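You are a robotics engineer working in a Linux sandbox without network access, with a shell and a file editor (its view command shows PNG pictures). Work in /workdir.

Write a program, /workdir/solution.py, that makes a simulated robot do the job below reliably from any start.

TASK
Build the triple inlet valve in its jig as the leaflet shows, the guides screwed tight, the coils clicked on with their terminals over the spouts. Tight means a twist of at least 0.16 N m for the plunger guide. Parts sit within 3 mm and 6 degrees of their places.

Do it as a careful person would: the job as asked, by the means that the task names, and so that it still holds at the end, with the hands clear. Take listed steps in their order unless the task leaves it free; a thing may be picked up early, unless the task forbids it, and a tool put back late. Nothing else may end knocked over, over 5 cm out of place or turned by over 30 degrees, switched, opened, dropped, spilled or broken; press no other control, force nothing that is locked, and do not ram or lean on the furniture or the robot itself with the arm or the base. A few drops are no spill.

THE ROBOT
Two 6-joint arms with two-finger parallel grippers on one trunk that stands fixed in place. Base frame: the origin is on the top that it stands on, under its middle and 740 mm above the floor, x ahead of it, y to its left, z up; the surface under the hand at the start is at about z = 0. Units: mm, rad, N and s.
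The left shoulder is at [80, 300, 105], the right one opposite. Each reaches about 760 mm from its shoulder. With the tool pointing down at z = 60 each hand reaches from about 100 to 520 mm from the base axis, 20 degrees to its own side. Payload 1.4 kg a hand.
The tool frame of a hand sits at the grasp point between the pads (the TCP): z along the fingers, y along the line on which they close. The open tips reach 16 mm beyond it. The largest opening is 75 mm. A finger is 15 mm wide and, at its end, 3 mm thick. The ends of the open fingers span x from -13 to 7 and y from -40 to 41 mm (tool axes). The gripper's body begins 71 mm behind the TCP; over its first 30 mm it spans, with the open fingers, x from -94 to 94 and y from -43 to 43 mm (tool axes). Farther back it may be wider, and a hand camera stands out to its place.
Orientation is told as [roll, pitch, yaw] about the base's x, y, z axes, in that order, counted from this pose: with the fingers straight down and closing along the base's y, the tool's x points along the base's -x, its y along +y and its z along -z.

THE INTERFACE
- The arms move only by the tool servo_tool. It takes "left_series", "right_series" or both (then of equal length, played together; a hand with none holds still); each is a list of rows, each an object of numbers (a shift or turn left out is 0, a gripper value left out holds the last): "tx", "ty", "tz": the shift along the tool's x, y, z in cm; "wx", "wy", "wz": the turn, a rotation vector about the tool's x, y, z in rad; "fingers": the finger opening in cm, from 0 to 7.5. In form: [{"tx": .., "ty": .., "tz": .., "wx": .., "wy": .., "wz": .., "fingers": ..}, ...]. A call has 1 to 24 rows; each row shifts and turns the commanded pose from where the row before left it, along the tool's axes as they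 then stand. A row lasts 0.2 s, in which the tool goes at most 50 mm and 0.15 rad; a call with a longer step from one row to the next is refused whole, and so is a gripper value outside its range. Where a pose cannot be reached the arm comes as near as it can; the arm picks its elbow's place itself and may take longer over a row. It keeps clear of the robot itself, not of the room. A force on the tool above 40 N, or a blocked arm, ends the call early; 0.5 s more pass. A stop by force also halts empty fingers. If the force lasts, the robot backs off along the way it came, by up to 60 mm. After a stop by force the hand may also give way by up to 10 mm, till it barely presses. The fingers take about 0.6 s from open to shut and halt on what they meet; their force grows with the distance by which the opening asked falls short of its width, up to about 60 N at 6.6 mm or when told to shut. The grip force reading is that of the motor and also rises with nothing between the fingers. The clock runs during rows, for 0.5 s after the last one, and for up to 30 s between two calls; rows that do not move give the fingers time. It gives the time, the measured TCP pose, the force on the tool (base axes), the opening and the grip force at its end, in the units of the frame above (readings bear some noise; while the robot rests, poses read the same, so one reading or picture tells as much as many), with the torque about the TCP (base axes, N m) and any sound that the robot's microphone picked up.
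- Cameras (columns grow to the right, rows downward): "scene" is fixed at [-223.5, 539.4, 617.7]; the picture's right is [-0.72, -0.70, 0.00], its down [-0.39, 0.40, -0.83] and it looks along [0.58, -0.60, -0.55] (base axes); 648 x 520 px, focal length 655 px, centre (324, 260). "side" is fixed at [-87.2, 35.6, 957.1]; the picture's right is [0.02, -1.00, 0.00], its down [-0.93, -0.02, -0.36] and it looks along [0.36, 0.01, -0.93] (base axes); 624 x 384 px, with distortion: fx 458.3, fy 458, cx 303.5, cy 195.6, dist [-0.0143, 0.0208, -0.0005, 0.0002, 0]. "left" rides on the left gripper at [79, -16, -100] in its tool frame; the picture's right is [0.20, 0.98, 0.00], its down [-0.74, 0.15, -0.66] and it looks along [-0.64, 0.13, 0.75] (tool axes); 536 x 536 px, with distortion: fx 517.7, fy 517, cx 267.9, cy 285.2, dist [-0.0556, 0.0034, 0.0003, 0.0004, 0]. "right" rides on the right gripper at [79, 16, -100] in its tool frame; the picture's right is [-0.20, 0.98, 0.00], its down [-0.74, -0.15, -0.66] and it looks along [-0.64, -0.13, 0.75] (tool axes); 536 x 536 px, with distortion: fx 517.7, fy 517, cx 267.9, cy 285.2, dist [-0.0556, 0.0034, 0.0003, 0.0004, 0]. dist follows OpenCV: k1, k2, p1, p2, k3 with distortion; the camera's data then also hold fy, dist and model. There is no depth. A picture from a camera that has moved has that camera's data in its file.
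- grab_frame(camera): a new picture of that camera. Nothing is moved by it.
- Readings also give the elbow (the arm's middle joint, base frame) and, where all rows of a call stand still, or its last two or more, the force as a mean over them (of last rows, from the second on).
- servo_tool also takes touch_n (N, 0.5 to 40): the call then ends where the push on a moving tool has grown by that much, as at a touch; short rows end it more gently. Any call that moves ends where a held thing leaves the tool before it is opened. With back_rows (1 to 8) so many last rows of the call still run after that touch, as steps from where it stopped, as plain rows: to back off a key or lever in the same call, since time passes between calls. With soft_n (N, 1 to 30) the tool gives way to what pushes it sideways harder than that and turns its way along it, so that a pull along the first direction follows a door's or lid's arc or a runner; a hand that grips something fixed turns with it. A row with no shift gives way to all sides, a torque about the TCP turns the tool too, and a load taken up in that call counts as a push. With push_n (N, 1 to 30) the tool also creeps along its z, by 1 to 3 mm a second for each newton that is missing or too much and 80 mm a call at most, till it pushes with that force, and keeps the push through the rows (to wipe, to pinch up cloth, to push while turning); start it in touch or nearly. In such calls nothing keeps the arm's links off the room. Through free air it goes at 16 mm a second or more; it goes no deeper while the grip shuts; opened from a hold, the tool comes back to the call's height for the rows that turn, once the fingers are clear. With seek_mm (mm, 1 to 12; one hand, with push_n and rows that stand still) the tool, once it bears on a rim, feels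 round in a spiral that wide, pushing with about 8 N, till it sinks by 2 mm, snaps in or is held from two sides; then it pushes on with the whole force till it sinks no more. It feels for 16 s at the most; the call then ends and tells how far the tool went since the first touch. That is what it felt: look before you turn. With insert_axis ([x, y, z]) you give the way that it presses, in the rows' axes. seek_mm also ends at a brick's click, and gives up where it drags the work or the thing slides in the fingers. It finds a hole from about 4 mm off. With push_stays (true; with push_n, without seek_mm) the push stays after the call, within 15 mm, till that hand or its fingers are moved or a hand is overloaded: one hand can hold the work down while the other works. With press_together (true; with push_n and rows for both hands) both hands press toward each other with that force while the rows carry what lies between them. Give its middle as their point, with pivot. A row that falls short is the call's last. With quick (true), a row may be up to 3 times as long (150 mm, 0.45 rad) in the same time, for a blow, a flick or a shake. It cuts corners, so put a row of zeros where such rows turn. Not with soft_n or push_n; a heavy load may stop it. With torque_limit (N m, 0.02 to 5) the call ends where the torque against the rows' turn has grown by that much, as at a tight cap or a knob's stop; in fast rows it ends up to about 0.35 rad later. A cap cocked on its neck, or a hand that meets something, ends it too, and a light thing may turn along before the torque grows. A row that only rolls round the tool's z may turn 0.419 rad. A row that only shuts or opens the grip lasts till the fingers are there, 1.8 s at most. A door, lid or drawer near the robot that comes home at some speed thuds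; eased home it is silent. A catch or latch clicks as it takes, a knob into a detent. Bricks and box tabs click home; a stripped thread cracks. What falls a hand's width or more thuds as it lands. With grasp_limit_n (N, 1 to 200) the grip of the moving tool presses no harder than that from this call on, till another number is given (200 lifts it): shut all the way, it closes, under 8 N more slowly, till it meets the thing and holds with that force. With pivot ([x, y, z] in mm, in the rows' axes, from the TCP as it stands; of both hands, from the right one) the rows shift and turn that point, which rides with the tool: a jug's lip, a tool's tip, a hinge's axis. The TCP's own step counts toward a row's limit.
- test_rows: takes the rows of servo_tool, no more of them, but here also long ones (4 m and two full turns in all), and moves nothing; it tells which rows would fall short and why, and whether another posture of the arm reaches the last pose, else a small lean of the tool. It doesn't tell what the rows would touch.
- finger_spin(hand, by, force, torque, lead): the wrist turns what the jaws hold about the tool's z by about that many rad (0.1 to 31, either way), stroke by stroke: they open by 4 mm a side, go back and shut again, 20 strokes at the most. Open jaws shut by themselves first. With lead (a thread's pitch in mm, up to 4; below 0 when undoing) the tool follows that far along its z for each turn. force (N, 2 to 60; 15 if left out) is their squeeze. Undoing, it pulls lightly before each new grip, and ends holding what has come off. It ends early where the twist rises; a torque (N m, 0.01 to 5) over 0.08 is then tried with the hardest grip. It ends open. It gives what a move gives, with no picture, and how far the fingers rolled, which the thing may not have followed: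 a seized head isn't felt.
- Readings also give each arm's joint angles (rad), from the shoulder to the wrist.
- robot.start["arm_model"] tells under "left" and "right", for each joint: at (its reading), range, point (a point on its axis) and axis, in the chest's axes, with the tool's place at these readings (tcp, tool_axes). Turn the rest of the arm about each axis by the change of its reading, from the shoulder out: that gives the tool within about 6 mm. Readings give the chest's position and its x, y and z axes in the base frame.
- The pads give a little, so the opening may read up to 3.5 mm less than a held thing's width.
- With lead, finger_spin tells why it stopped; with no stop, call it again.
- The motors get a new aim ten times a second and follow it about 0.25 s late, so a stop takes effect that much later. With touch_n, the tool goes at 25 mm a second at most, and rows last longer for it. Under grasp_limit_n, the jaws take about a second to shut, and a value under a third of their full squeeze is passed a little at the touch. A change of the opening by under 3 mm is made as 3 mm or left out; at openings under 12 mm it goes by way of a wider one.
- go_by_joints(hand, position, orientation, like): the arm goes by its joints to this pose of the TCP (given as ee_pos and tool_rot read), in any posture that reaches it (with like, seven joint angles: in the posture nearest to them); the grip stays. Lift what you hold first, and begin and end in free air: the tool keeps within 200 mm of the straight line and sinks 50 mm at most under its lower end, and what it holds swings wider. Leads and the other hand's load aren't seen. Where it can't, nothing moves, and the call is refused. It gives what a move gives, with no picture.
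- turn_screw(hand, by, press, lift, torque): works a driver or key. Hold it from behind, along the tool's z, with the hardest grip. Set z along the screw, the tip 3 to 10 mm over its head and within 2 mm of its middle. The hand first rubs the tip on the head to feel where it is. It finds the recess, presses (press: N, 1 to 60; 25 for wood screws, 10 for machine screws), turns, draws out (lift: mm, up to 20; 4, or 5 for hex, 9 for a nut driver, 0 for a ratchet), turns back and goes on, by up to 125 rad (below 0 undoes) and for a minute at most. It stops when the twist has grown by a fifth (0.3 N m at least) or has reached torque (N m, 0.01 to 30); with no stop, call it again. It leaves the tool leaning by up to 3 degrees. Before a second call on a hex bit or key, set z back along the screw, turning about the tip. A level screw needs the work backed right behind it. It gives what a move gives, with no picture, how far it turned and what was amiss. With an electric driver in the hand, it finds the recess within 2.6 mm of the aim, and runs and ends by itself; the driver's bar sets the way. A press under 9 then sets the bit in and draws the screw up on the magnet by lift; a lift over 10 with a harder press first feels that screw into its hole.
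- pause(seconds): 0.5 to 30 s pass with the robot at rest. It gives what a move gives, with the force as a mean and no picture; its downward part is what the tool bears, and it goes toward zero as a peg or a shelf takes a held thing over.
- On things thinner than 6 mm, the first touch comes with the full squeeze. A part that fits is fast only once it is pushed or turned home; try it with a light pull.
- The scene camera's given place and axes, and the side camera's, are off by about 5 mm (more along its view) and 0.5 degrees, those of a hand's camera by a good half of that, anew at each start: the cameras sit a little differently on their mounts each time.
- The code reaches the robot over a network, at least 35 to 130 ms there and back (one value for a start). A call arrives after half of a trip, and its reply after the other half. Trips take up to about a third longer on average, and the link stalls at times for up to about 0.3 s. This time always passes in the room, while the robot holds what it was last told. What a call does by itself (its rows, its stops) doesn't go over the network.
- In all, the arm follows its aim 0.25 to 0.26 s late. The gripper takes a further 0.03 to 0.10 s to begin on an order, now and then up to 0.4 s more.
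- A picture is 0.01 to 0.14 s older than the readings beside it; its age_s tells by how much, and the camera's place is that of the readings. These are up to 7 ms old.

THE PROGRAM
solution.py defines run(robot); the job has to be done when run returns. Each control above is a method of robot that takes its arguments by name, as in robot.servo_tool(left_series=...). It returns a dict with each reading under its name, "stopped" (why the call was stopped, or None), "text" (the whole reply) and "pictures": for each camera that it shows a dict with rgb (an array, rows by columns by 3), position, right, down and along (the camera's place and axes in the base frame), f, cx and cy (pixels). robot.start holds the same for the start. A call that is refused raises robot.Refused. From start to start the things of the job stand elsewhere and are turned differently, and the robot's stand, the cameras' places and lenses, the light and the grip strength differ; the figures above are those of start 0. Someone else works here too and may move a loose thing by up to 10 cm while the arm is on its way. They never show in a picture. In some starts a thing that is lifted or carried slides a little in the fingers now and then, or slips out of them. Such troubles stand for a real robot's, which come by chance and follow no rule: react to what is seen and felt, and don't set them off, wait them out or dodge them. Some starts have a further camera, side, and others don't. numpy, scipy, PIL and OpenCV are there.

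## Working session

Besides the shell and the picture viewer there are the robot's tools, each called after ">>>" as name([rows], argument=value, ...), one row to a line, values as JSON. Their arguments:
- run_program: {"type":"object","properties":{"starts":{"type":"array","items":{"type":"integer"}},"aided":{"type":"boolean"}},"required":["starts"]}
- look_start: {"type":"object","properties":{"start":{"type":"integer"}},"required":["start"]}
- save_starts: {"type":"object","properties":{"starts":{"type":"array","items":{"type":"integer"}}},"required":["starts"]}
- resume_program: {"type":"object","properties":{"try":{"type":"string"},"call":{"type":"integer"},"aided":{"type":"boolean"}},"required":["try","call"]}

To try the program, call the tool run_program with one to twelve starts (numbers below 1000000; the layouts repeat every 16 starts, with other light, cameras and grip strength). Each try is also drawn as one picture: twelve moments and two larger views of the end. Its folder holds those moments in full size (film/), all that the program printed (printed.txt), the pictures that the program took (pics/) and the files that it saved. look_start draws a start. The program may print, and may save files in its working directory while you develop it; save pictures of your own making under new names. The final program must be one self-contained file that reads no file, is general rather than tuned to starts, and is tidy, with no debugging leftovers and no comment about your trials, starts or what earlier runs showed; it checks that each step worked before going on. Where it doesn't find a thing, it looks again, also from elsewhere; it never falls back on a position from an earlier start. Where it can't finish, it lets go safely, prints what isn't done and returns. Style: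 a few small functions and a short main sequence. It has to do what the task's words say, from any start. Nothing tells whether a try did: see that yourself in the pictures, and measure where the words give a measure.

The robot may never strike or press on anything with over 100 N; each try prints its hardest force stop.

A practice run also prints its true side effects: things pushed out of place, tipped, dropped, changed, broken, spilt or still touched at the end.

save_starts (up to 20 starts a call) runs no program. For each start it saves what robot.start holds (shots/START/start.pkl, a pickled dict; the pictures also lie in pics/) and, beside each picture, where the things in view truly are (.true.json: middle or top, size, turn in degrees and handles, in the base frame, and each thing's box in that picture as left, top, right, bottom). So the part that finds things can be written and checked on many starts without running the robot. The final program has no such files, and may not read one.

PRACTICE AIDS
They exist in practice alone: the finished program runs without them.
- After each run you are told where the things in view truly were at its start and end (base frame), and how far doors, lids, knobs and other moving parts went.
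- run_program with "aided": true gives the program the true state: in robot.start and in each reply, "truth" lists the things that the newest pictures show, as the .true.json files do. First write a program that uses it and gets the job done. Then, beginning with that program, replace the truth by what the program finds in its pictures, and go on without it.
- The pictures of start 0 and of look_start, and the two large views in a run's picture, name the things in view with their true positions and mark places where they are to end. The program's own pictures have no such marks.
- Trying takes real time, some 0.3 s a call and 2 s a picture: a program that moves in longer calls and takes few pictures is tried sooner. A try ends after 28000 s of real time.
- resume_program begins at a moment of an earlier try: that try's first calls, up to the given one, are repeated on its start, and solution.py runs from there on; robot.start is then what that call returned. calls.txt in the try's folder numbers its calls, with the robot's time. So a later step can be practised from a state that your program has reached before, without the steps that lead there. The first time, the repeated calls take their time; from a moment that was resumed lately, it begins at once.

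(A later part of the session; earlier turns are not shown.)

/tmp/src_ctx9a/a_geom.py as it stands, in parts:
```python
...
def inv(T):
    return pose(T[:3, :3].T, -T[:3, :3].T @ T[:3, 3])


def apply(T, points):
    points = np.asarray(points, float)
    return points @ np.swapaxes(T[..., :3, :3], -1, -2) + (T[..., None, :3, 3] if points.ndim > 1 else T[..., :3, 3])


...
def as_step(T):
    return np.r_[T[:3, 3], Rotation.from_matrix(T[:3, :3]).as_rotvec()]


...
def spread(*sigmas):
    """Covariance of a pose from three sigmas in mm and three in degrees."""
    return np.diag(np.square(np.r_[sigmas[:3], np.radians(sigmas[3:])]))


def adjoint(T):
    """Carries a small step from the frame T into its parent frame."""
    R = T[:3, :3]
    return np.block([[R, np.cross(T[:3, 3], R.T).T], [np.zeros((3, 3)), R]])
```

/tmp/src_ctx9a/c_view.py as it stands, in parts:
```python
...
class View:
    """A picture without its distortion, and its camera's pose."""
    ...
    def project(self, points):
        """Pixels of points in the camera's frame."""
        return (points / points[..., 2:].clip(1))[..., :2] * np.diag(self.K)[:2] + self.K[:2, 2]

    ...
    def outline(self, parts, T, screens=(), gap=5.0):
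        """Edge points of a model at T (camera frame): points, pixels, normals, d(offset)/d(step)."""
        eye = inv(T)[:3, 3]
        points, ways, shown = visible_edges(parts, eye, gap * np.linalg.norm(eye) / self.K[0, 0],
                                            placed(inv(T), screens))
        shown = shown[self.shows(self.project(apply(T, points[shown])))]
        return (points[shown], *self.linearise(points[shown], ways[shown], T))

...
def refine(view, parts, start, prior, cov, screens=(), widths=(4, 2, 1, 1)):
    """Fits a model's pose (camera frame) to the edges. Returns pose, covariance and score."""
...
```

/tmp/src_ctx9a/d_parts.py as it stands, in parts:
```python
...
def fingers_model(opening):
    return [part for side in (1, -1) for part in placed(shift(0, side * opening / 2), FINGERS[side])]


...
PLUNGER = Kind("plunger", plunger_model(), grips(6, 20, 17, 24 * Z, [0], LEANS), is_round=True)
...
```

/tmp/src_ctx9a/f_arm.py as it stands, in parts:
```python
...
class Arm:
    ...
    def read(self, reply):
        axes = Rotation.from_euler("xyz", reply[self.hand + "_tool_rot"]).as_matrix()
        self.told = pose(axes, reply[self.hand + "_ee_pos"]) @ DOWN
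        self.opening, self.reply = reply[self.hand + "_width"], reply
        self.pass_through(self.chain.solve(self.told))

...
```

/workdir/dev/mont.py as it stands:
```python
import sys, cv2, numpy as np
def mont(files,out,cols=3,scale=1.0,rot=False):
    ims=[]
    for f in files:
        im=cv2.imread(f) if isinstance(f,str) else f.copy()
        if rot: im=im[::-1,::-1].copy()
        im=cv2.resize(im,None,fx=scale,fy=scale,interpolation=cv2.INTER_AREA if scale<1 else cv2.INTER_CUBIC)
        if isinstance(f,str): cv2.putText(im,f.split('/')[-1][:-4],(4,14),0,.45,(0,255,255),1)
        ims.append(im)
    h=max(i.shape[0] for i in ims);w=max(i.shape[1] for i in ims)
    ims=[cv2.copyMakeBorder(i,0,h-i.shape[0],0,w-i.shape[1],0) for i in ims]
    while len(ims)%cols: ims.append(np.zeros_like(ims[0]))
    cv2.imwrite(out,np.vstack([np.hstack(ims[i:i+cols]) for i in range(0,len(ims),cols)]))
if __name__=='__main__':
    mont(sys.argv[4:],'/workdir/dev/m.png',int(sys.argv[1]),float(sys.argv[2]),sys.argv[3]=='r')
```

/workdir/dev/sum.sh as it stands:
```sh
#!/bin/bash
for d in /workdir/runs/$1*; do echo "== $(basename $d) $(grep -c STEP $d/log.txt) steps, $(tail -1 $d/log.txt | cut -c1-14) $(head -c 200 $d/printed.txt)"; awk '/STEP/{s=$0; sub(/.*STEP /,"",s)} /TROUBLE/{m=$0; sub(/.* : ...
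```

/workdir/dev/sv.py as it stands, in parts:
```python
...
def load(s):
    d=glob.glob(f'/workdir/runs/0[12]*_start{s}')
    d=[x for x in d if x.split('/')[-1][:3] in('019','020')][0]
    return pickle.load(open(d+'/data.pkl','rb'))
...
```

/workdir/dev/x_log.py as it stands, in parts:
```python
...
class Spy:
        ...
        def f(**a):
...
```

>>> run_program(starts=[352,353,354,355,356,357,358,363,364,365,366,367])

```text
start 352: the program ran to its end; ended at 1689 s after 916 calls; force stops 0; side effects: none; picture: runs/044_start352/film.png
truly, at the start (base frame, mm): valve body middle [411.0, 148.0, 17.0], turned 88.0 degrees; diaphragm middle [306.0, 261.0, 10.0], turned 57.0 degrees; plunger middle [225.0, -215.0, 20.0], turned -90.0 degrees; diaphragm middle [341.0, 316.0, 10.0], turned 179.0 degrees; plunger middle [265.0, -215.0, 20.0], turned -90.0 degrees; diaphragm middle [85.0, -32.0, 10.0], turned 27.0 degrees; plunger middle [305.0, -215.0, 20.0], turned -90.0 degrees; plunger guide middle [2.0, -111.0, 14.0], turned 14.0 degrees; coil middle [375.0, -294.0, 12.0], turned 89.0 degrees; plunger guide middle [343.0, 16.0, 14.0], turned -43.0 degrees; coil middle [105.0, -134.0, 12.0], turned -143.0 degrees; plunger guide middle [148.0, -72.0, 14.0], turned -95.0 degrees; coil middle [253.0, -328.0, 12.0], turned 144.0 degrees; leaflet middle [601.0, -79.0, 133.0], turned -91.0 degrees
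truly, at the end (base frame, mm): valve body middle [253.0, -51.0, 25.0], turned -90.0 degrees; diaphragm middle [254.0, -105.0, 44.0], turned 8.0 degrees; diaphragm middle [255.0, -50.0, 44.0], turned -152.0 degrees; diaphragm middle [255.0, 5.0, 44.0], turned 56.0 degrees; plunger guide middle [255.0, -51.0, 60.0], turned -114.0 degrees; coil middle [248.0, -106.0, 71.0], turned -90.0 degrees; plunger guide middle [255.0, 4.0, 60.0], turned -158.0 degrees; coil middle [248.0, 4.0, 71.0], turned -90.0 degrees; plunger guide middle [254.0, -106.0, 60.0], turned -67.0 degrees; coil middle [248.0, -51.0, 71.0], turned -90.0 degrees

start 353: the program ran to its end; ended at 157 s after 78 calls; force stops 0; side effects: none; picture: runs/044_start353/film.png
truly, at the start (base frame, mm): valve body middle [213.0, 341.0, 17.0], turned 176.0 degrees; diaphragm middle [160.0, 54.0, 10.0], turned 157.0 degrees; plunger middle [225.0, -115.0, 20.0], turned -90.0 degrees; diaphragm middle [161.0, 191.0, 10.0], turned 148.0 degrees; plunger middle [265.0, -115.0, 20.0], turned -90.0 degrees; diaphragm middle [346.0, 209.0, 10.0], turned 108.0 degrees; plunger middle [305.0, -115.0, 20.0], turned -90.0 degrees; plunger guide middle [253.0, -305.0, 14.0], turned 159.0 degrees; coil middle [424.0, -236.0, 12.0], turned 140.0 degrees; plunger guide middle [358.0, -185.0, 14.0], turned -86.0 degrees; coil middle [380.0, -74.0, 12.0], turned -40.0 degrees; plunger guide middle [409.0, 20.0, 14.0], turned 10.0 degrees; coil middle [58.0, -123.0, 12.0], turned 149.0 degrees; leaflet middle [569.0, 158.0, 133.0], turned -82.0 degrees
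truly, at the end (base frame, mm): valve body middle [213.0, 341.0, 17.0], turned 176.0 degrees; diaphragm middle [160.0, 54.0, 10.0], turned 157.0 degrees; plunger middle [225.0, -115.0, 20.0], turned -90.0 degrees; diaphragm middle [161.0, 191.0, 10.0], turned 148.0 degrees; plunger middle [265.0, -115.0, 20.0], turned -90.0 degrees; diaphragm middle [346.0, 209.0, 10.0], turned 108.0 degrees; plunger middle [305.0, -115.0, 20.0], turned -90.0 degrees; plunger guide middle [253.0, -305.0, 14.0], turned 159.0 degrees; coil middle [424.0, -236.0, 12.0], turned 140.0 degrees; plunger guide middle [358.0, -185.0, 14.0], turned -86.0 degrees; coil middle [380.0, -74.0, 12.0], turned -40.0 degrees; plunger guide middle [409.0, 20.0, 14.0], turned 10.0 degrees; coil middle [58.0, -123.0, 12.0], turned 149.0 degrees
Stopped, as the rack is not seen by the hands. Not done: put the valve body in the jig; put in the right diaphragm; put in the middle diaphragm; put in the left diaphragm; put in the right plunger; put in the middle plunger; put in the left plunger; set on the right guide; screw the right guide tight; set on the middle guide; screw the middle guide tight; set on the left guide; screw the left guide tight; click on the right coil; click on the middle coil; click on the left coil

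start 354: the program ran to its end; ended at 1664 s after 869 calls; force stops 0; side effects: none; picture: runs/044_start354/film.png
truly, at the start (base frame, mm): valve body middle [423.0, 353.0, 17.0], turned -105.0 degrees; diaphragm middle [283.0, 233.0, 10.0], turned 108.0 degrees; plunger middle [225.0, -115.0, 20.0], turned -90.0 degrees; diaphragm middle [403.0, 176.0, 10.0], turned 159.0 degrees; plunger middle [265.0, -115.0, 20.0], turned -90.0 degrees; diaphragm middle [96.0, 35.0, 10.0], turned -30.0 degrees; plunger guide middle [376.0, -94.0, 14.0], turned 155.0 degrees; coil middle [148.0, -60.0, 12.0], turned -132.0 degrees; plunger guide middle [182.0, 97.0, 14.0], turned 102.0 degrees; coil middle [36.0, -130.0, 12.0], turned -119.0 degrees; plunger guide middle [348.0, -340.0, 14.0], turned 142.0 degrees; coil middle [456.0, -48.0, 12.0], turned -155.0 degrees; leaflet middle [619.0, 65.0, 133.0], turned -91.0 degrees
truly, at the end (base frame, mm): valve body middle [253.0, 51.0, 25.0], turned -90.0 degrees; diaphragm middle [254.0, 106.0, 44.0], turned 90.0 degrees; diaphragm middle [254.0, -4.0, 44.0], turned -164.0 degrees; diaphragm middle [254.0, 51.0, 44.0], turned 26.0 degrees; plunger guide middle [254.0, -4.0, 60.0], turned 68.0 degrees; coil middle [247.0, -4.0, 71.0], turned -90.0 degrees; plunger guide middle [254.0, 106.0, 60.0], turned -114.0 degrees; coil middle [247.0, 51.0, 71.0], turned -90.0 degrees; plunger guide middle [254.0, 51.0, 60.0], turned -26.0 degrees; coil middle [247.0, 106.0, 71.0], turned -91.0 degrees

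start 355: the program ran to its end; ended at 1096 s after 615 calls; force stops 0; side effects: none; picture: runs/044_start355/film.png
truly, at the start (base frame, mm): valve body middle [213.0, 322.0, 17.0], turned -136.0 degrees; diaphragm middle [413.0, 40.0, 10.0], turned 57.0 degrees; diaphragm middle [429.0, -25.0, 10.0], turned 20.0 degrees; diaphragm middle [344.0, 202.0, 10.0], turned -14.0 degrees; plunger guide middle [184.0, -193.0, 14.0], turned -146.0 degrees; coil middle [258.0, -346.0, 12.0], turned -125.0 degrees; plunger guide middle [210.0, 14.0, 14.0], turned -159.0 degrees; coil middle [476.0, -351.0, 12.0], turned -16.0 degrees; plunger guide middle [443.0, -500.0, 14.0], turned 111.0 degrees; coil middle [422.0, -102.0, 12.0], turned -100.0 degrees; leaflet middle [623.0, -166.0, 133.0], turned -86.0 degrees
truly, at the end (base frame, mm): valve body middle [303.0, -101.0, 25.0], turned -90.0 degrees; diaphragm middle [305.0, -46.0, 44.0], turned 22.0 degrees; diaphragm middle [304.0, -101.0, 44.0], turned -67.0 degrees; plunger middle [366.0, 117.0, 3.0], turned -96.0 degrees; diaphragm middle [305.0, -156.0, 44.0], turned -115.0 degrees; plunger guide middle [184.0, -193.0, 14.0], turned -146.0 degrees; coil middle [258.0, -346.0, 12.0], turned -125.0 degrees; plunger guide middle [210.0, 14.0, 14.0], turned -159.0 degrees; coil middle [476.0, -351.0, 12.0], turned -16.0 degrees; plunger guide middle [443.0, -500.0, 14.0], turned 111.0 degrees; coil middle [422.0, -102.0, 12.0], turned -100.0 degrees
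Stopped, as the plunger is no longer as it was gripped. Not done: put in the left plunger; set on the right guide; screw the right guide tight; set on the middle guide; screw the middle guide tight; set on the left guide; screw the left guide tight; click on the right coil; click on the middle coil; click on the left coil

start 356: the program ran to its end; ended at 1628 s after 946 calls; force stops 0; side effects: none; picture: runs/044_start356/film.png
truly, at the start (base frame, mm): valve body middle [197.0, -95.0, 17.0], turned -167.0 degrees; diaphragm middle [82.0, -109.0, 10.0], turned -164.0 degrees; plunger middle [275.0, -365.0, 20.0], turned -90.0 degrees; diaphragm middle [310.0, 134.0, 10.0], turned 68.0 degrees; plunger middle [315.0, -365.0, 20.0], turned -90.0 degrees; diaphragm middle [413.0, -216.0, 10.0], turned -114.0 degrees; plunger middle [355.0, -365.0, 20.0], turned -90.0 degrees; plunger guide middle [447.0, -366.0, 14.0], turned 171.0 degrees; coil middle [279.0, -478.0, 12.0], turned 12.0 degrees; plunger guide middle [230.0, -205.0, 14.0], turned -48.0 degrees; coil middle [159.0, -319.0, 12.0], turned -66.0 degrees; plunger guide middle [45.0, -463.0, 14.0], turned -61.0 degrees; coil middle [396.0, -425.0, 12.0], turned -111.0 degrees; leaflet middle [612.0, -110.0, 133.0], turned -97.0 degrees
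truly, at the end (base frame, mm): valve body middle [303.0, -201.0, 25.0], turned -91.0 degrees; diaphragm middle [305.0, -201.0, 44.0], turned 136.0 degrees; diaphragm middle [305.0, -146.0, 44.0], turned 45.0 degrees; diaphragm middle [304.0, -255.0, 44.0], turned -112.0 degrees; plunger guide middle [305.0, -146.0, 60.0], turned -70.0 degrees; coil middle [298.0, -256.0, 71.0], turned -91.0 degrees; plunger guide middle [305.0, -201.0, 60.0], turned -175.0 degrees; coil middle [299.0, -146.0, 71.0], turned -91.0 degrees; plunger guide middle [304.0, -256.0, 60.0], turned -1.0 degrees; coil middle [298.0, -201.0, 71.0], turned -91.0 degrees

start 357: the program ran to its end; ended at 1569 s after 832 calls; force stops 0; side effects: none; picture: runs/044_start357/film.png
truly, at the start (base frame, mm): valve body middle [423.0, 234.0, 17.0], turned -145.0 degrees; diaphragm middle [140.0, 196.0, 10.0], turned 114.0 degrees; plunger middle [275.0, -115.0, 20.0], turned -90.0 degrees; diaphragm middle [266.0, 225.0, 10.0], turned 45.0 degrees; plunger middle [315.0, -115.0, 20.0], turned -90.0 degrees; diaphragm middle [368.0, 396.0, 10.0], turned -127.0 degrees; plunger middle [355.0, -115.0, 20.0], turned -90.0 degrees; plunger guide middle [345.0, -216.0, 14.0], turned -11.0 degrees; coil middle [130.0, 65.0, 12.0], turned -154.0 degrees; plunger guide middle [191.0, 41.0, 14.0], turned 87.0 degrees; coil middle [410.0, 30.0, 12.0], turned -83.0 degrees; plunger guide middle [460.0, -105.0, 14.0], turned -85.0 degrees; coil middle [132.0, -88.0, 12.0], turned 79.0 degrees; leaflet middle [632.0, 80.0, 133.0], turned -92.0 degrees
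truly, at the end (base frame, mm): valve body middle [303.0, 50.0, 25.0], turned -90.0 degrees; diaphragm middle [304.0, -5.0, 44.0], turned 64.0 degrees; diaphragm middle [304.0, 104.0, 44.0], turned 42.0 degrees; diaphragm middle [304.0, 50.0, 44.0], turned -143.0 degrees; plunger guide middle [304.0, -5.0, 60.0], turned 65.0 degrees; coil middle [298.0, -5.0, 71.0], turned -91.0 degrees; plunger guide middle [305.0, 50.0, 60.0], turned -145.0 degrees; coil middle [298.0, 105.0, 71.0], turned -90.0 degrees; plunger guide middle [305.0, 105.0, 60.0], turned 37.0 degrees; coil middle [298.0, 50.0, 71.0], turned -90.0 degrees

start 358: the program ran to its end; ended at 1878 s after 994 calls; force stops 0; side effects: none; picture: runs/044_start358/film.png
truly, at the start (base frame, mm): valve body middle [175.0, -53.0, 17.0], turned 170.0 degrees; diaphragm middle [403.0, 264.0, 10.0], turned -165.0 degrees; diaphragm middle [360.0, 390.0, 10.0], turned 50.0 degrees; diaphragm middle [353.0, 170.0, 10.0], turned -50.0 degrees; plunger middle [355.0, -165.0, 20.0], turned -90.0 degrees; plunger guide middle [343.0, -400.0, 14.0], turned 151.0 degrees; coil middle [139.0, -364.0, 12.0], turned -85.0 degrees; plunger guide middle [439.0, -24.0, 14.0], turned -63.0 degrees; coil middle [355.0, -292.0, 12.0], turned 99.0 degrees; plunger guide middle [466.0, -190.0, 14.0], turned -43.0 degrees; coil middle [322.0, -235.0, 12.0], turned 158.0 degrees; leaflet middle [641.0, -58.0, 133.0], turned -98.0 degrees
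truly, at the end (base frame, mm): valve body middle [303.0, 1.0, 25.0], turned -90.0 degrees; diaphragm middle [306.0, 55.0, 44.0], turned 178.0 degrees; diaphragm middle [305.0, -55.0, 44.0], turned -29.0 degrees; diaphragm middle [305.0, 1.0, 44.0], turned 0.0 degrees; plunger guide middle [305.0, 1.0, 60.0], turned -58.0 degrees; coil middle [298.0, 56.0, 71.0], turned -90.0 degrees; plunger guide middle [305.0, 56.0, 60.0], turned 171.0 degrees; coil middle [298.0, -54.0, 71.0], turned -90.0 degrees; plunger guide middle [304.0, -54.0, 60.0], turned 6.0 degrees; coil middle [298.0, 1.0, 71.0], turned -90.0 degrees

start 363: the program ran to its end; ended at 1545 s after 802 calls; force stops 0; side effects: none; picture: runs/044_start363/film.png
truly, at the start (base frame, mm): valve body middle [213.0, 186.0, 17.0], turned 142.0 degrees; diaphragm middle [249.0, 53.0, 10.0], turned 89.0 degrees; plunger middle [275.0, -265.0, 20.0], turned -90.0 degrees; diaphragm middle [192.0, 37.0, 10.0], turned -105.0 degrees; plunger middle [315.0, -265.0, 20.0], turned -90.0 degrees; diaphragm middle [374.0, 88.0, 10.0], turned 124.0 degrees; plunger middle [355.0, -265.0, 20.0], turned -90.0 degrees; plunger guide middle [253.0, -459.0, 14.0], turned 14.0 degrees; coil middle [424.0, -542.0, 12.0], turned 26.0 degrees; plunger guide middle [389.0, -58.0, 14.0], turned -171.0 degrees; coil middle [503.0, -325.0, 12.0], turned -110.0 degrees; plunger guide middle [449.0, -175.0, 14.0], turned -96.0 degrees; coil middle [342.0, -383.0, 12.0], turned -3.0 degrees; leaflet middle [642.0, 5.0, 133.0], turned -86.0 degrees
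truly, at the end (base frame, mm): valve body middle [304.0, -99.0, 25.0], turned -91.0 degrees; diaphragm middle [305.0, -99.0, 44.0], turned 98.0 degrees; diaphragm middle [304.0, -154.0, 44.0], turned -124.0 degrees; diaphragm middle [305.0, -45.0, 44.0], turned 21.0 degrees; plunger guide middle [305.0, -155.0, 60.0], turned -150.0 degrees; coil middle [298.0, -154.0, 71.0], turned -91.0 degrees; plunger guide middle [305.0, -100.0, 60.0], turned -84.0 degrees; coil middle [298.0, -99.0, 71.0], turned -90.0 degrees; plunger guide middle [306.0, -45.0, 60.0], turned -70.0 degrees; coil middle [299.0, -44.0, 71.0], turned -90.0 degrees

start 364: the program ran to its end; ended at 1466 s after 799 calls; force stops 0; side effects: none; picture: runs/044_start364/film.png
truly, at the start (base frame, mm): valve body middle [389.0, 187.0, 17.0], turned 88.0 degrees; diaphragm middle [185.0, -125.0, 10.0], turned -138.0 degrees; plunger middle [275.0, -265.0, 20.0], turned -90.0 degrees; diaphragm middle [417.0, 49.0, 10.0], turned 75.0 degrees; plunger middle [315.0, -265.0, 20.0], turned -90.0 degrees; diaphragm middle [393.0, -24.0, 10.0], turned 110.0 degrees; plunger middle [355.0, -265.0, 20.0], turned -90.0 degrees; plunger guide middle [268.0, -537.0, 14.0], turned 114.0 degrees; coil middle [436.0, -383.0, 12.0], turned 27.0 degrees; plunger guide middle [406.0, -171.0, 14.0], turned 161.0 degrees; coil middle [308.0, -485.0, 12.0], turned -75.0 degrees; plunger guide middle [189.0, -251.0, 14.0], turned -91.0 degrees; coil middle [120.0, -465.0, 12.0], turned -116.0 degrees; leaflet middle [626.0, -30.0, 133.0], turned -100.0 degrees
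truly, at the end (base frame, mm): valve body middle [303.0, -100.0, 25.0], turned -90.0 degrees; diaphragm middle [304.0, -45.0, 44.0], turned -163.0 degrees; diaphragm middle [304.0, -100.0, 44.0], turned 122.0 degrees; diaphragm middle [304.0, -154.0, 44.0], turned 140.0 degrees; plunger guide middle [305.0, -45.0, 60.0], turned 19.0 degrees; coil middle [298.0, -100.0, 71.0], turned -90.0 degrees; plunger guide middle [304.0, -155.0, 60.0], turned -21.0 degrees; coil middle [298.0, -155.0, 71.0], turned -90.0 degrees; plunger guide middle [305.0, -100.0, 60.0], turned 115.0 degrees; coil middle [298.0, -45.0, 71.0], turned -90.0 degrees

start 365: the program ran to its end; ended at 1501 s after 797 calls; force stops 0; side effects: none; picture: runs/044_start365/film.png
truly, at the start (base frame, mm): valve body middle [164.0, -84.0, 17.0], turned 139.0 degrees; diaphragm middle [306.0, 86.0, 10.0], turned -129.0 degrees; plunger middle [275.0, -215.0, 20.0], turned -90.0 degrees; diaphragm middle [379.0, 308.0, 10.0], turned -48.0 degrees; plunger middle [315.0, -215.0, 20.0], turned -90.0 degrees; diaphragm middle [459.0, -143.0, 10.0], turned 169.0 degrees; plunger middle [355.0, -215.0, 20.0], turned -90.0 degrees; plunger guide middle [575.0, -315.0, 14.0], turned -26.0 degrees; coil middle [458.0, -309.0, 12.0], turned 98.0 degrees; plunger guide middle [381.0, -69.0, 14.0], turned 156.0 degrees; coil middle [279.0, -284.0, 12.0], turned -90.0 degrees; plunger guide middle [307.0, -435.0, 14.0], turned 156.0 degrees; coil middle [453.0, -189.0, 12.0], turned -91.0 degrees; leaflet middle [618.0, -20.0, 133.0], turned -94.0 degrees
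truly, at the end (base frame, mm): valve body middle [304.0, -50.0, 25.0], turned -91.0 degrees; diaphragm middle [305.0, -51.0, 44.0], turned -65.0 degrees; diaphragm middle [304.0, -106.0, 44.0], turned -118.0 degrees; diaphragm middle [306.0, 5.0, 44.0], turned 172.0 degrees; plunger guide middle [306.0, 5.0, 60.0], turned -42.0 degrees; coil middle [299.0, 5.0, 71.0], turned -92.0 degrees; plunger guide middle [305.0, -50.0, 60.0], turned -83.0 degrees; coil middle [298.0, -50.0, 71.0], turned -91.0 degrees; plunger guide middle [304.0, -105.0, 60.0], turned 110.0 degrees; coil middle [298.0, -105.0, 71.0], turned -90.0 degrees

start 366: the program ran to its end; ended at 1607 s after 842 calls; force stops 0; side effects: none; picture: runs/044_start366/film.png
truly, at the start (base frame, mm): valve body middle [188.0, 391.0, 17.0], turned 11.0 degrees; diaphragm middle [375.0, 394.0, 10.0], turned -174.0 degrees; plunger middle [275.0, 35.0, 20.0], turned -90.0 degrees; diaphragm middle [222.0, 554.0, 10.0], turned 121.0 degrees; plunger middle [315.0, 35.0, 20.0], turned -90.0 degrees; diaphragm middle [316.0, 553.0, 10.0], turned 73.0 degrees; plunger middle [355.0, 35.0, 20.0], turned -90.0 degrees; plunger guide middle [81.0, 95.0, 14.0], turned 116.0 degrees; coil middle [200.0, 124.0, 12.0], turned -126.0 degrees; plunger guide middle [178.0, -16.0, 14.0], turned 154.0 degrees; coil middle [456.0, -55.0, 12.0], turned -175.0 degrees; plunger guide middle [98.0, -29.0, 14.0], turned -41.0 degrees; coil middle [320.0, -142.0, 12.0], turned 77.0 degrees; leaflet middle [554.0, 214.0, 133.0], turned -91.0 degrees
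truly, at the end (base frame, mm): valve body middle [303.0, 200.0, 25.0], turned -90.0 degrees; diaphragm middle [306.0, 255.0, 44.0], turned 154.0 degrees; diaphragm middle [304.0, 145.0, 44.0], turned 41.0 degrees; diaphragm middle [304.0, 200.0, 44.0], turned 20.0 degrees; plunger guide middle [305.0, 200.0, 60.0], turned -117.0 degrees; coil middle [298.0, 200.0, 71.0], turned -91.0 degrees; plunger guide middle [304.0, 145.0, 60.0], turned 131.0 degrees; coil middle [298.0, 255.0, 71.0], turned -91.0 degrees; plunger guide middle [305.0, 255.0, 60.0], turned 16.0 degrees; coil middle [298.0, 145.0, 71.0], turned -90.0 degrees; leaflet middle [554.0, 214.0, 133.0], turned -91.0 degrees

start 367: the program ran to its end; ended at 1520 s after 822 calls; force stops 0; side effects: none; picture: runs/044_start367/film.png
truly, at the start (base frame, mm): valve body middle [345.0, 313.0, 17.0], turned -78.0 degrees; diaphragm middle [455.0, 171.0, 10.0], turned 167.0 degrees; diaphragm middle [512.0, 310.0, 10.0], turned 180.0 degrees; diaphragm middle [444.0, -29.0, 10.0], turned -174.0 degrees; plunger guide middle [508.0, -277.0, 14.0], turned 140.0 degrees; coil middle [484.0, -112.0, 12.0], turned -170.0 degrees; plunger guide middle [361.0, -303.0, 14.0], turned -36.0 degrees; coil middle [242.0, -392.0, 12.0], turned 17.0 degrees; plunger guide middle [452.0, 92.0, 14.0], turned -62.0 degrees; coil middle [203.0, -254.0, 12.0], turned -65.0 degrees; leaflet middle [629.0, 52.0, 133.0], turned -91.0 degrees
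truly, at the end (base frame, mm): valve body middle [303.0, 1.0, 25.0], turned -91.0 degrees; diaphragm middle [305.0, 56.0, 44.0], turned 81.0 degrees; diaphragm middle [305.0, 1.0, 44.0], turned 73.0 degrees; diaphragm middle [304.0, -53.0, 44.0], turned -160.0 degrees; plunger guide middle [305.0, 1.0, 60.0], turned 139.0 degrees; coil middle [299.0, 56.0, 71.0], turned -90.0 degrees; plunger guide middle [304.0, -54.0, 60.0], turned -30.0 degrees; coil middle [298.0, 1.0, 71.0], turned -91.0 degrees; plunger guide middle [306.0, 56.0, 60.0], turned 60.0 degrees; coil middle [298.0, -54.0, 71.0], turned -91.0 degrees
```

```bash
cd /workdir; dev/sum.sh 044 12 | grep -v "there is no free way" | cut -c1-150; grep -v test_rows runs/044_start353/log.txt | tail -32 | cut -c1-130
```

```text
== 044_start352 16 steps, [ 916  2222s]  
== 044_start353 0 steps, [  78   286s]  Stopped, as the rack is not seen by the hands. Not done: put the valve body in the jig; put in the right diaph
[  76   262s]  :: the rack is not seen by the hands
== 044_start354 16 steps, [ 869  2148s]  
== 044_start355 7 steps, [ 615   937s]  Stopped, as the plunger is no longer as it was gripped. Not done: put in the left plunger; set on the right gu
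[ 226   485s] fit_plunger (-55.0,) :: the plunger is no longer as it was gripped
[ 230   492s] fit_plunger (-55.0,) :: the plunger is no longer as it was gripped
[ 233   496s] fit_plunger (-55.0,) :: the plunger is no longer as it was gripped
[ 236   501s] fit_plunger (-55.0,) :: the plunger is no longer as it was gripped
[ 396   673s] fit_plunger (55.0,) :: the plunger does not sit in its place
[ 401   680s] fit_plunger (55.0,) :: the plunger is not where it was
[ 456   752s] fit_plunger (55.0,) :: the plunger is not where it was
[ 482   779s] fit_plunger (55.0,) :: the fingers did not close on the plunger
[ 523   828s] fit_plunger (55.0,) :: the fingers did not close on the plunger
[ 533   841s] fit_plunger (55.0,) :: the plunger is not where it was
[ 558   871s] fit_plunger (55.0,) :: the fingers did not close on the plunger
[ 601   920s] fit_plunger (55.0,) :: the plunger is no longer as it was gripped
== 044_start356 16 steps, [ 946  2086s]  
== 044_start357 16 steps, [ 832  2075s]  
== 044_start358 16 steps, [ 994  2263s]  
[  85   351s] fit_body () :: a place on the table cannot be seen
[ 139   424s] fit_body () :: a place on the table cannot be seen
[ 155   443s] fit_body () :: a place on the table cannot be seen
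[ 187   477s] fit_body () :: a place on the table cannot be seen
[ 190   482s] fit_body () :: a place on the table cannot be seen
[ 308   629s] fit_diaphragm (55.0,) :: the diaphragm is not where it was
== 044_start363 16 steps, [ 802  1987s]  
== 044_start364 16 steps, [ 799  1877s]  
== 044_start365 16 steps, [ 797  1958s]  
== 044_start366 16 steps, [ 842  2009s]  
== 044_start367 16 steps, [ 822  1921s]  
[  19    18s]    fingers 75 -> 74.9 0.1 crept [-0.06  0.24  0.2 ]
[  22    32s]    fingers 75 -> 74.9 0.1 crept [-0.03 -0.08 -0.4 ]
[  26    61s]  calibrate left jig@[256.  52.  10.]
[  33    92s]     see jig ok s=0.77  (-2.8 3.4 -1.4 0.7 1.2 -0.3)
[  35    96s]     see jig ok s=0.85  (3.2 -2.3 1.2 -0.6 -0.2 -0.0)
[  38   103s]     see jig ok s=0.79  (2.3 -0.2 1.4 0.0 -0.8 0.0)
[  40   106s]     see jig ok s=0.70  (0.6 0.5 -0.2 0.3 0.1 0.3)
[  43   111s]     see jig ok s=0.86  (0.0 0.6 -0.6 0.0 0.1 0.0)
[  43   111s]  calibrate right jig@[257.  50.  10.]
[  49   139s]     see jig ok s=0.76  (-2.9 5.7 4.9 2.0 -0.2 -2.1)
[  52   193s]     see jig ok s=0.88  (-4.3 1.3 -3.4 -0.2 0.3 0.0)
[  54   196s]     see jig ok s=0.76  (-0.8 0.0 1.5 0.0 0.3 0.1)
[  58   203s]     see jig ok s=0.72  (-0.2 -0.9 -0.3 -0.1 0.1 0.0)
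[  60   207s]     see jig ok s=0.69  (0.5 0.1 0.3 -0.1 0.1 -0.0)
[  62   209s]    see jig NO s=0.57  (-0.1 -1.4 -0.6 -0.2 0.0 0.1)
[  62   209s]    see rack NO s=0.62  (-5.7 -9.6 -0.1 -0.1 -0.0 -0.5)
[  64   212s]    see jig ok s=0.71  (1.3 -0.5 -0.9 -0.1 -0.0 -0.0)
[  64   213s]    see rack NO s=0.63  (-6.2 -8.7 -0.4 0.1 -0.0 -0.5)
[  66   216s]    see jig NO s=0.56  (0.5 -0.6 0.4 -0.0 -0.1 -0.0)
[  66   216s]    see rack NO s=0.61  (-5.3 -8.8 0.2 0.0 -0.1 -0.6)
[  68   220s]    see jig ok s=0.71  (0.1 0.1 -0.2 0.0 -0.0 0.0)
[  68   220s]    see rack NO s=0.63  (-6.3 -8.8 -0.2 0.1 -0.1 -0.5)
[  70   223s]    see jig ok s=0.66  (-0.0 -0.3 -0.2 0.0 -0.0 0.1)
[  70   223s]    see rack NO s=0.60  (-5.9 -8.4 0.2 0.0 -0.0 -0.5)
[  72   227s]    see jig ok s=0.85  (-0.9 -0.6 0.2 -0.1 0.0 0.1)
[  72   227s]    see rack NO s=0.66  (-6.0 -8.5 0.3 0.0 -0.0 -0.6)
[  74   244s]    see jig ok s=0.68  (0.2 0.8 0.4 0.2 -0.0 0.1)
[  74   245s]    see rack NO s=0.60  (-6.0 -8.4 0.2 0.1 -0.0 -0.6)
[  76   262s]    see jig ok s=0.85  (-0.7 -0.6 0.2 -0.1 0.0 0.0)
[  76   262s]    see rack NO s=0.66  (-6.0 -8.6 0.3 0.0 -0.0 -0.7)
[  76   262s]  !! TROUBLE in survey : the rack is not seen by the hands
[  78   286s] END 244 MB
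```

```bash
cd /workdir && cat dev/ov.py | head -20; python3 dev/ov.py 044_start353 0 62 72; echo; for d in runs/04[134]_* runs/039_*; do grep -m3 "see rack" $d/log.txt | awk '{printf "%s:%s ",$(NF-7)=="WIDE"?$(NF-8):$(NF-7),$(NF-6)}' | sed 's/s=//g; s/ok://g'; echo -n "| "; done
```

```text
import sys,cv2,numpy as np,glob
sys.path.insert(0,'/workdir/dev'); from mont import mont
d=glob.glob(f'/workdir/runs/{sys.argv[1]}*')[0]; crop=int(sys.argv[2]); ims=[]
for n in sys.argv[3:]:
    im=cv2.imread(f'{d}/o/{int(n):04d}.jpg')
    if crop: im=im[400-crop//2:400+crop//2,402-crop//2:402+crop//2]
    im=cv2.resize(im,(480,480),interpolation=cv2.INTER_AREA); cv2.putText(im,n,(4,16),0,.6,(0,255,255),2); ims.append(im)
mont(ims,'/workdir/dev/m.png',min(4,len(ims)) if len(ims)!=6 else 3)

NO:0.71 0.81 [:62 | 0.75 [:62 0.59 | NO:0.64 NO:0.65 NO:0.62 | 0.86 [:66 0.72 | NO:0.49 0.81 0.85 | 0.81 [:67 0.62 | NO:0.45 0.79 0.83 | NO:0.56 NO:0.62 0.78 | NO:0.68 0.77 [:72 | NO:0.47 0.73 0.86 | 0.85 [:70 0.83 | 0.82 [:79 [:81 | NO:0.52 NO:0.72 0.78 | 0.85 [:71 0.79 | NO:0.54 NO:0.44 NO:0.70 | NO:0.62 NO:0.63 NO:0.61 | NO:0.71 NO:0.55 NO:0.66 | 0.82 [:60 0.71 | NO:0.54 0.77 [:65 | 0.81 0.88 0.75 | NO:0.70 0.82 [:65 | 0.83 [:61 NO:0.50 | 0.82 [:61 NO:0.55 | 0.79 [:64 [:66 | NO:0.60 NO:0.54 NO:0.52 | NO:0.56 0.74 [:64 | NO:0.46 0.77 0.80 | 0.83 [:66 0.84 | NO:0.61 NO:0.72 NO:0.59 | NO:0.60 NO:0.70 NO:0.59 | 0.73 [:62 0.64 | 0.83 0.91 [:63 | NO:0.68 NO:0.70 NO:0.50 | NO:0.52 NO:0.50 NO:0.68 | NO:0.71 0.80 [:62 | NO:0.46 0.78 0.82 | NO:0.55 0.79 0.86 | 0.81 [:69 0.80 | 
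```

View /workdir/dev/m.png

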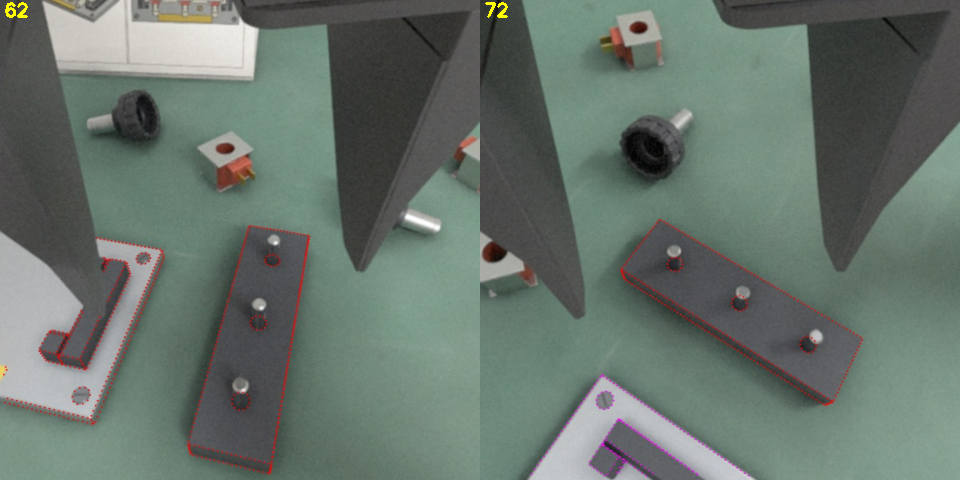

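```bash
cd /workdir && python3 - <<'EOF'
import glob,re,numpy as np
rows=[]
for d in sorted(glob.glob('runs/03[0-9]_*')+glob.glob('runs/04[134]_*')):
    try: L=[l for l in open(d+'/log.txt') if 'see rack' in l and 's=' in l]
    except: continue
    seq=[]
    for l in L:
        m=re.search(r'(ok|NO) s=([\d.]+) (?:WIDE)? ?\((.*)\)',l); v=np.array(m[3].split(),float); seq.append((float(m[2]),v))
        if m[1]=='ok': break
    else: continue
    for s,v in seq[:-1]: rows.append((s,np.hypot(*(v-seq[-1][1])[:2]),abs(v-seq[-1][1])[5]))
rows=np.array(rows); print(len(rows))
for lo,hi in ((0,.45),(.45,.5),(.5,.55),(.55,.6),(.6,.65),(.65,.73)):
    r=rows[(rows[:,0]>=lo)&(rows[:,0]<hi)]; print(lo,hi,len(r),np.sort(r[:,1])[::-1][:7].round(1),'yaw',r[:,2].max() if len(r) else '')
EOF
awk -F'[][ ]+' '$2>=214 && $2<=240' runs/044_start355/log.txt | grep -v "test_rows\|see jig\|see rack\|TROUBLE in [a-oq-z]" | cut -c1-130
```

```text
112
0 0.45 1 [0.6] yaw 0.19999999999999996
0.45 0.5 9 [1.7 1.1 0.7 0.7 0.6 0.5 0.4] yaw 0.2
0.5 0.55 22 [8.3 1.6 0.9 0.5 0.5 0.4 0.4] yaw 3.0999999999999996
0.55 0.6 18 [1.3 0.7 0.6 0.5 0.4 0.4 0.4] yaw 0.3
0.6 0.65 29 [0.9 0.8 0.8 0.7 0.6 0.6 0.6] yaw 0.30000000000000004
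0.65 0.73 33 [1.  1.  0.9 0.8 0.6 0.6 0.5] yaw 0.20000000000000018
[ 214   469s]    see valve bod ok s=0.64  (-0.0 -0.1 -0.2 -0.1 0.0 0.0)
[ 214   469s]    see diaphragm ok s=0.70  (-0.7 -0.5 0.9 0.0 -0.0 0.0)
[ 214   469s]     offset [-0.42 -0.58  0.04] yaw -30.0
[ 214   469s] STEP fit_plunger (-55.0,)
[ 214   469s] CHECKPOINT fit_plunger
[ 214   469s] find_parts
[ 214   469s] fetch plunger@[ 307. -270.   20.]
[ 214   469s]  pick right plunger@[ 307. -270.   20.]
[ 214   469s]   reach_for right plunger@[ 307. -270.   20.]
[ 215   470s]      fingers 21.0 -> 20.8 0.0 crept [-0.5   0.72 -0.5 ]
[ 218   475s]      see plunger ok s=0.53  (-0.5 0.3 0.4 0.0 -0.1 0.0)
[ 219   475s]      glide [ 307. -269.   57.] err (-1.0 0.2 -1.2 0.0 0.2 0.1) F [-0.4, -0.1, 1.7]
[ 220   476s]      see plunger ok s=0.55  (-0.2 -0.3 -0.3 -0.1 -0.0 -0.0)
[ 221   477s]      glide [ 307. -270.   38.] err (0.2 0.8 -0.1 0.1 0.1 0.2) F [-0.1, -0.4, 1.2]
[ 221   477s]   close_on right plunger@[ 307. -270.   20.]
[ 222   479s]      see plunger ok s=0.50  (-0.5 -0.2 0.5 -0.1 -0.1 -0.0)
[ 223   479s]      settle (0.4 1.0 -0.1 0.3 0.1 0.2) -> (0.6 0.4 0.0 -0.0 0.0 -0.5) 1
[ 224   481s]      fingers 0 -> 5.4 22.2 crept [ 0.66 -1.36  0.33]
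[ 225   482s]     glide [ 308. -271.   71.] err (-0.0 0.1 0.2 0.0 -0.1 -0.0) F [-1.0, 0.1, -1.3]
[ 226   485s]     see plunger* NO s=0.30 WIDE (0.3 2.2 -1.0 3.2 -2.0 -0.3)
[ 226   485s]   !! TROUBLE in pick : the plunger is no longer as it was gripped
[ 226   485s] free_hands
[ 227   486s]    fingers 75 -> 75.1 0.0 crept [-0.51 -0.3  -0.3 ]
[ 227   486s]  put_away right
[ 228   488s]   insert right 11 0.6
[ 230   492s]      see plunger* NO s=0.28 WIDE (0.8 2.5 -1.4 3.8 -3.1 -0.4)
[ 230   492s]   !! TROUBLE in put_away : the plunger is no longer as it was gripped
[ 230   492s]  put_away right
[ 231   494s]   insert right 11 0.6
[ 233   496s]      see plunger* NO s=0.28 WIDE (0.7 2.7 -1.9 4.4 -3.7 -0.4)
[ 233   496s]   !! TROUBLE in put_away : the plunger is no longer as it was gripped
[ 233   496s]  put_away right
[ 234   498s]   insert right 11 0.6
[ 236   501s]      see plunger* NO s=0.27 WIDE (1.0 2.5 -1.4 3.9 -3.6 -0.4)
[ 236   501s]   !! TROUBLE in put_away : the plunger is no longer as it was gripped
[ 237   502s]    fingers 15 -> 15.4 0.0 crept [-0.09 -0.    0.1 ]
[ 239   504s]    fingers 75 -> 75.1 0.1 crept [ 0.06  0.   -0.3 ]
[ 239   504s] find_parts
[ 239   504s]  comb_table
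[ 239   504s]   search_at
```

```bash
cd /workdir && python3 dev/ov.py 044_start355 330 222 226 230 236; awk -F'[][ ]+' '$2>=240 && $2<=402' runs/044_start355/log.txt | grep "plunger\|STEP\|offset\|fingers 0" | grep -v "TROUBLE in [a-bd-oq-z]\|reach_for\|close_on\|fetch\|CHECK" | cut -c1-120 | tail -42
```

```text
[ 316   586s]   pick right plunger@[ 297. -276.   19.]
[ 323   591s]       see plunger ok s=0.68  (-0.9 -0.2 -0.0 0.0 0.0 -2.0)
[ 326   593s]       see plunger ok s=0.71  (-0.4 0.1 -0.1 -0.0 0.0 -0.4)
[ 329   595s]       see plunger ok s=0.75  (0.1 -0.7 -0.2 -0.1 -0.0 -0.5)
[ 336   600s]       fingers 0 -> 5.4 22.3 crept [ 0.59 -0.31 -0.  ]
[ 339   603s]      see plunger* ok s=0.51 WIDE (-1.1 -1.9 1.0 -4.0 2.9 -3.1)
[ 347   612s]     see plunger* ok s=0.58 WIDE (2.6 -0.1 -0.2 1.2 -5.9 -0.8)
[ 350   614s]     see plunger* ok s=0.49  (0.0 0.0 -0.2 0.2 0.1 -0.1)
[ 350   614s]      offset [-0.95  0.63 13.71] yaw -0.4
[ 353   616s]     see plunger* ok s=0.52  (0.2 0.1 0.1 0.2 -0.4 -0.1)
[ 353   617s]      offset [ 0.05  0.28 12.68] yaw -0.3
[ 355   618s]      offset [-1.15  0.02  9.84] yaw 0.0
[ 357   620s]      offset [-1.1   0.12  1.15] yaw -0.2
[ 359   621s]      offset [-1.05  0.12 -0.44] yaw -0.2
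[ 360   622s]     see plunger* ok s=0.49  (-0.1 0.0 0.1 0.0 -0.1 -0.0)
[ 360   622s]      offset [-1.06  0.06 -0.4 ] yaw -0.2
[ 363   625s]  pick right plunger@[ 307. -270.   20.]
[ 367   628s]      see plunger ok s=0.58  (-0.4 -0.1 0.5 0.3 -0.2 0.0)
[ 369   629s]      see plunger ok s=0.57  (0.1 -0.1 -0.0 -0.1 -0.1 0.0)
[ 371   631s]      see plunger ok s=0.42  (-0.1 -0.3 -0.4 -0.3 -0.2 -0.0)
[ 373   633s]      fingers 0 -> 5.7 18.0 crept [-0.08 -0.36  0.35]
[ 375   636s]     see plunger* ok s=0.34 WIDE (0.5 -1.5 -0.5 -2.9 0.2 -0.1)
[ 378   640s]    see plunger* ok s=0.31  (-0.2 -0.3 -0.2 0.1 0.1 -0.0)
[ 380   643s]    see plunger* ok s=0.31  (0.1 -0.0 0.4 0.1 -0.1 0.0)
[ 380   643s]     offset [-0.69  0.76 12.68] yaw 0.0
[ 384   646s]    see plunger* ok s=0.32  (0.0 -0.0 0.1 0.1 -0.0 0.0)
[ 384   646s]     offset [ 0.25  0.15 11.62] yaw -0.4
[ 385   648s]     offset [ 0.18 -0.37  5.96] yaw 0.1
[ 386   650s]     offset [ 0.01 -0.61  3.35] yaw 0.1
[ 387   652s]     offset [-0.02 -0.63  3.02] yaw 0.1
[ 388   653s]     offset [-0.31 -0.5   1.5 ] yaw 0.1
[ 389   654s]    see plunger* ok s=0.43  (0.0 -0.1 0.1 -0.1 -0.1 0.0)
[ 389   655s]     offset [-0.51 -0.34  1.72] yaw 0.2
[ 391   658s] confirm right plunger@[297. -52.  59.]
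[ 392   659s]    see plunger NO s=0.27  (-0.2 0.1 -0.2 -0.0 0.0 -0.0)
[ 394   666s]    see plunger NO s=0.39  (-1.1 0.0 0.8 -0.0 -0.0 -0.0)
[ 396   673s]    see plunger ok s=0.55  (0.3 1.7 3.3 -0.0 0.0 -0.0)
[ 396   673s]     offset [-0.89 -2.5  -0.01] yaw -179.8
[ 396   673s]  !! TROUBLE in confirm : the plunger does not sit in its place
[ 397   676s]  pick right plunger@[297. -53.  59.]
[ 401   680s]      see plunger NO s=0.26  (0.2 -0.6 -0.7 -0.0 -0.0 0.0)
[ 401   680s]   !! TROUBLE in pick : the plunger is not where it was
```

View /workdir/dev/m.png

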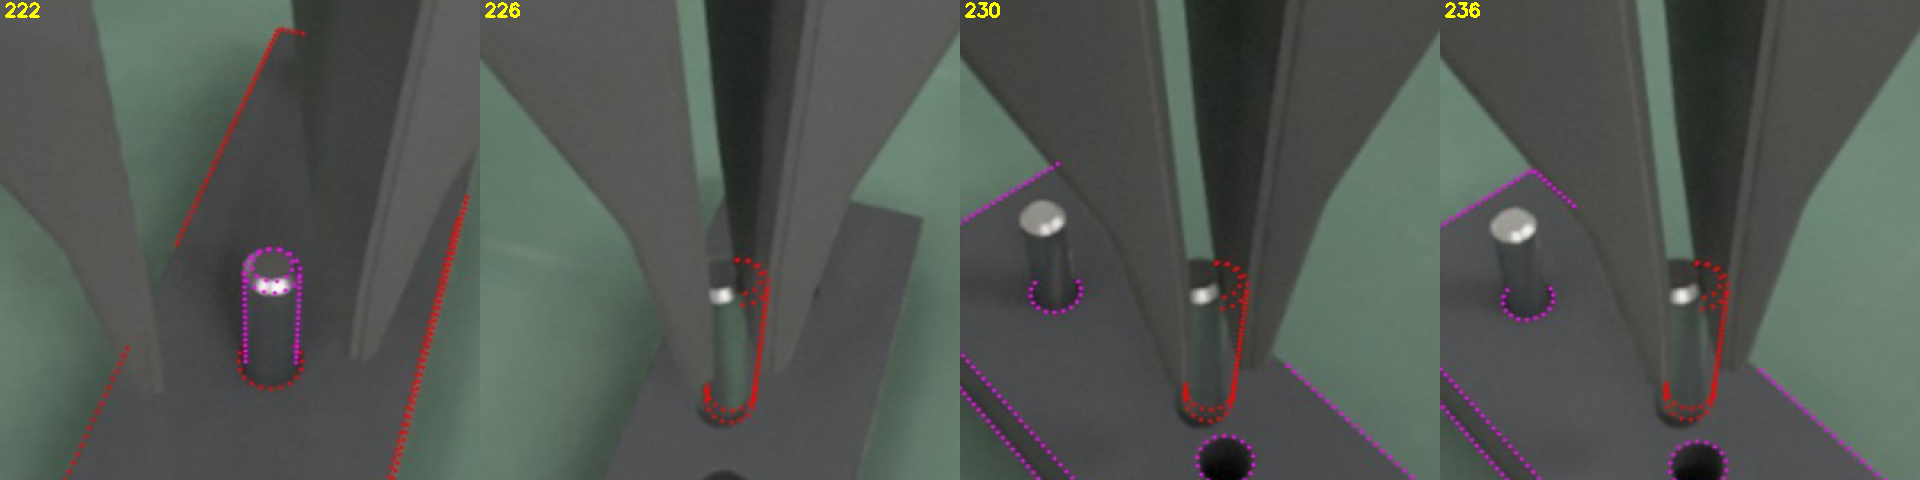

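```bash
cd /workdir && cat > dev/t31.py <<'EOF'
exec(open('/workdir/dev/lib.py').read())
ims=[]
for n in (226,375,389,339):
    d=pickle.load(open(f'/workdir/runs/044_start355/o/{n:04d}.pkl','rb')); pic=dict(d['pic'],rgb=cv2.imdecode(d['pic']['rgb'],1)); v=View(pic); M=d['mount']
    parts=fingers_model(d['opening']); guess=inv(M)
    v.screened[int(v.project(apply(inv(M), (8, 0, -58)))[1]):] = 1
    fit,_,score=refine(v,parts,guess,guess,adjoint(M)@spread(2.5,2.5,2.5,.4,.4,.4)@adjoint(M).T,widths=(3,2,1,1))
    held=[f for f in d['fits'] if f[2]][0]; print(n,d['opening'],'finger refit',as_step(M@fit)[:3],round(score,2),'held',(M@held[3])[:3,3],(M@held[3])[:3,2],'top',apply(M@held[3],30*Z))
    im=np.uint8(255*(v.rgb[:,:,::-1]/255).clip(0,1)**.6); c=v.project(apply(inv(M),np.array([0,0,8.]))); s=5
    A=np.array([[-s,0,240+s*c[0]],[0,-s,240+s*c[1]]]); im=cv2.warpAffine(im,A,(480,480),flags=cv2.INTER_CUBIC)
    for P,T,col in ((parts,guess,(0,255,255)),(PLUNGER.parts,held[3],(255,0,255))):
        for p in v.outline(P,T,gap=4)[1]@A[:,:2].T+A[:,2]: cv2.circle(im,tuple(np.int32(p*16)),16,col,-1,cv2.LINE_AA,4)
    ims.append(im)
mont(ims,'/workdir/dev/m.png',4)
EOF
python3 dev/t31.py
```

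```text
226 5.4 finger refit [ 0.83  2.44 -1.02] 0.64 held [-0.34  1.73 34.32] [ 0.06 -0.03 -1.  ] top [1.47 0.79 4.39]
375 5.7 finger refit [-0.76  2.02  1.19] 0.65 held [-0.78  0.84 33.18] [ 0.05 -0.01 -1.  ] top [0.87 0.54 3.22]
389 5.4 finger refit [ 1.94  2.82 -3.01] 0.75 held [-1.13  0.84 32.96] [ 0.05 -0.01 -1.  ] top [0.42 0.53 3.  ]
339 5.4 finger refit [ 2.37  3.   -4.05] 0.86 held [ 2.24  1.95 19.98] [-0.71 -0.07 -0.71] top [-18.91  -0.1   -1.19]
```

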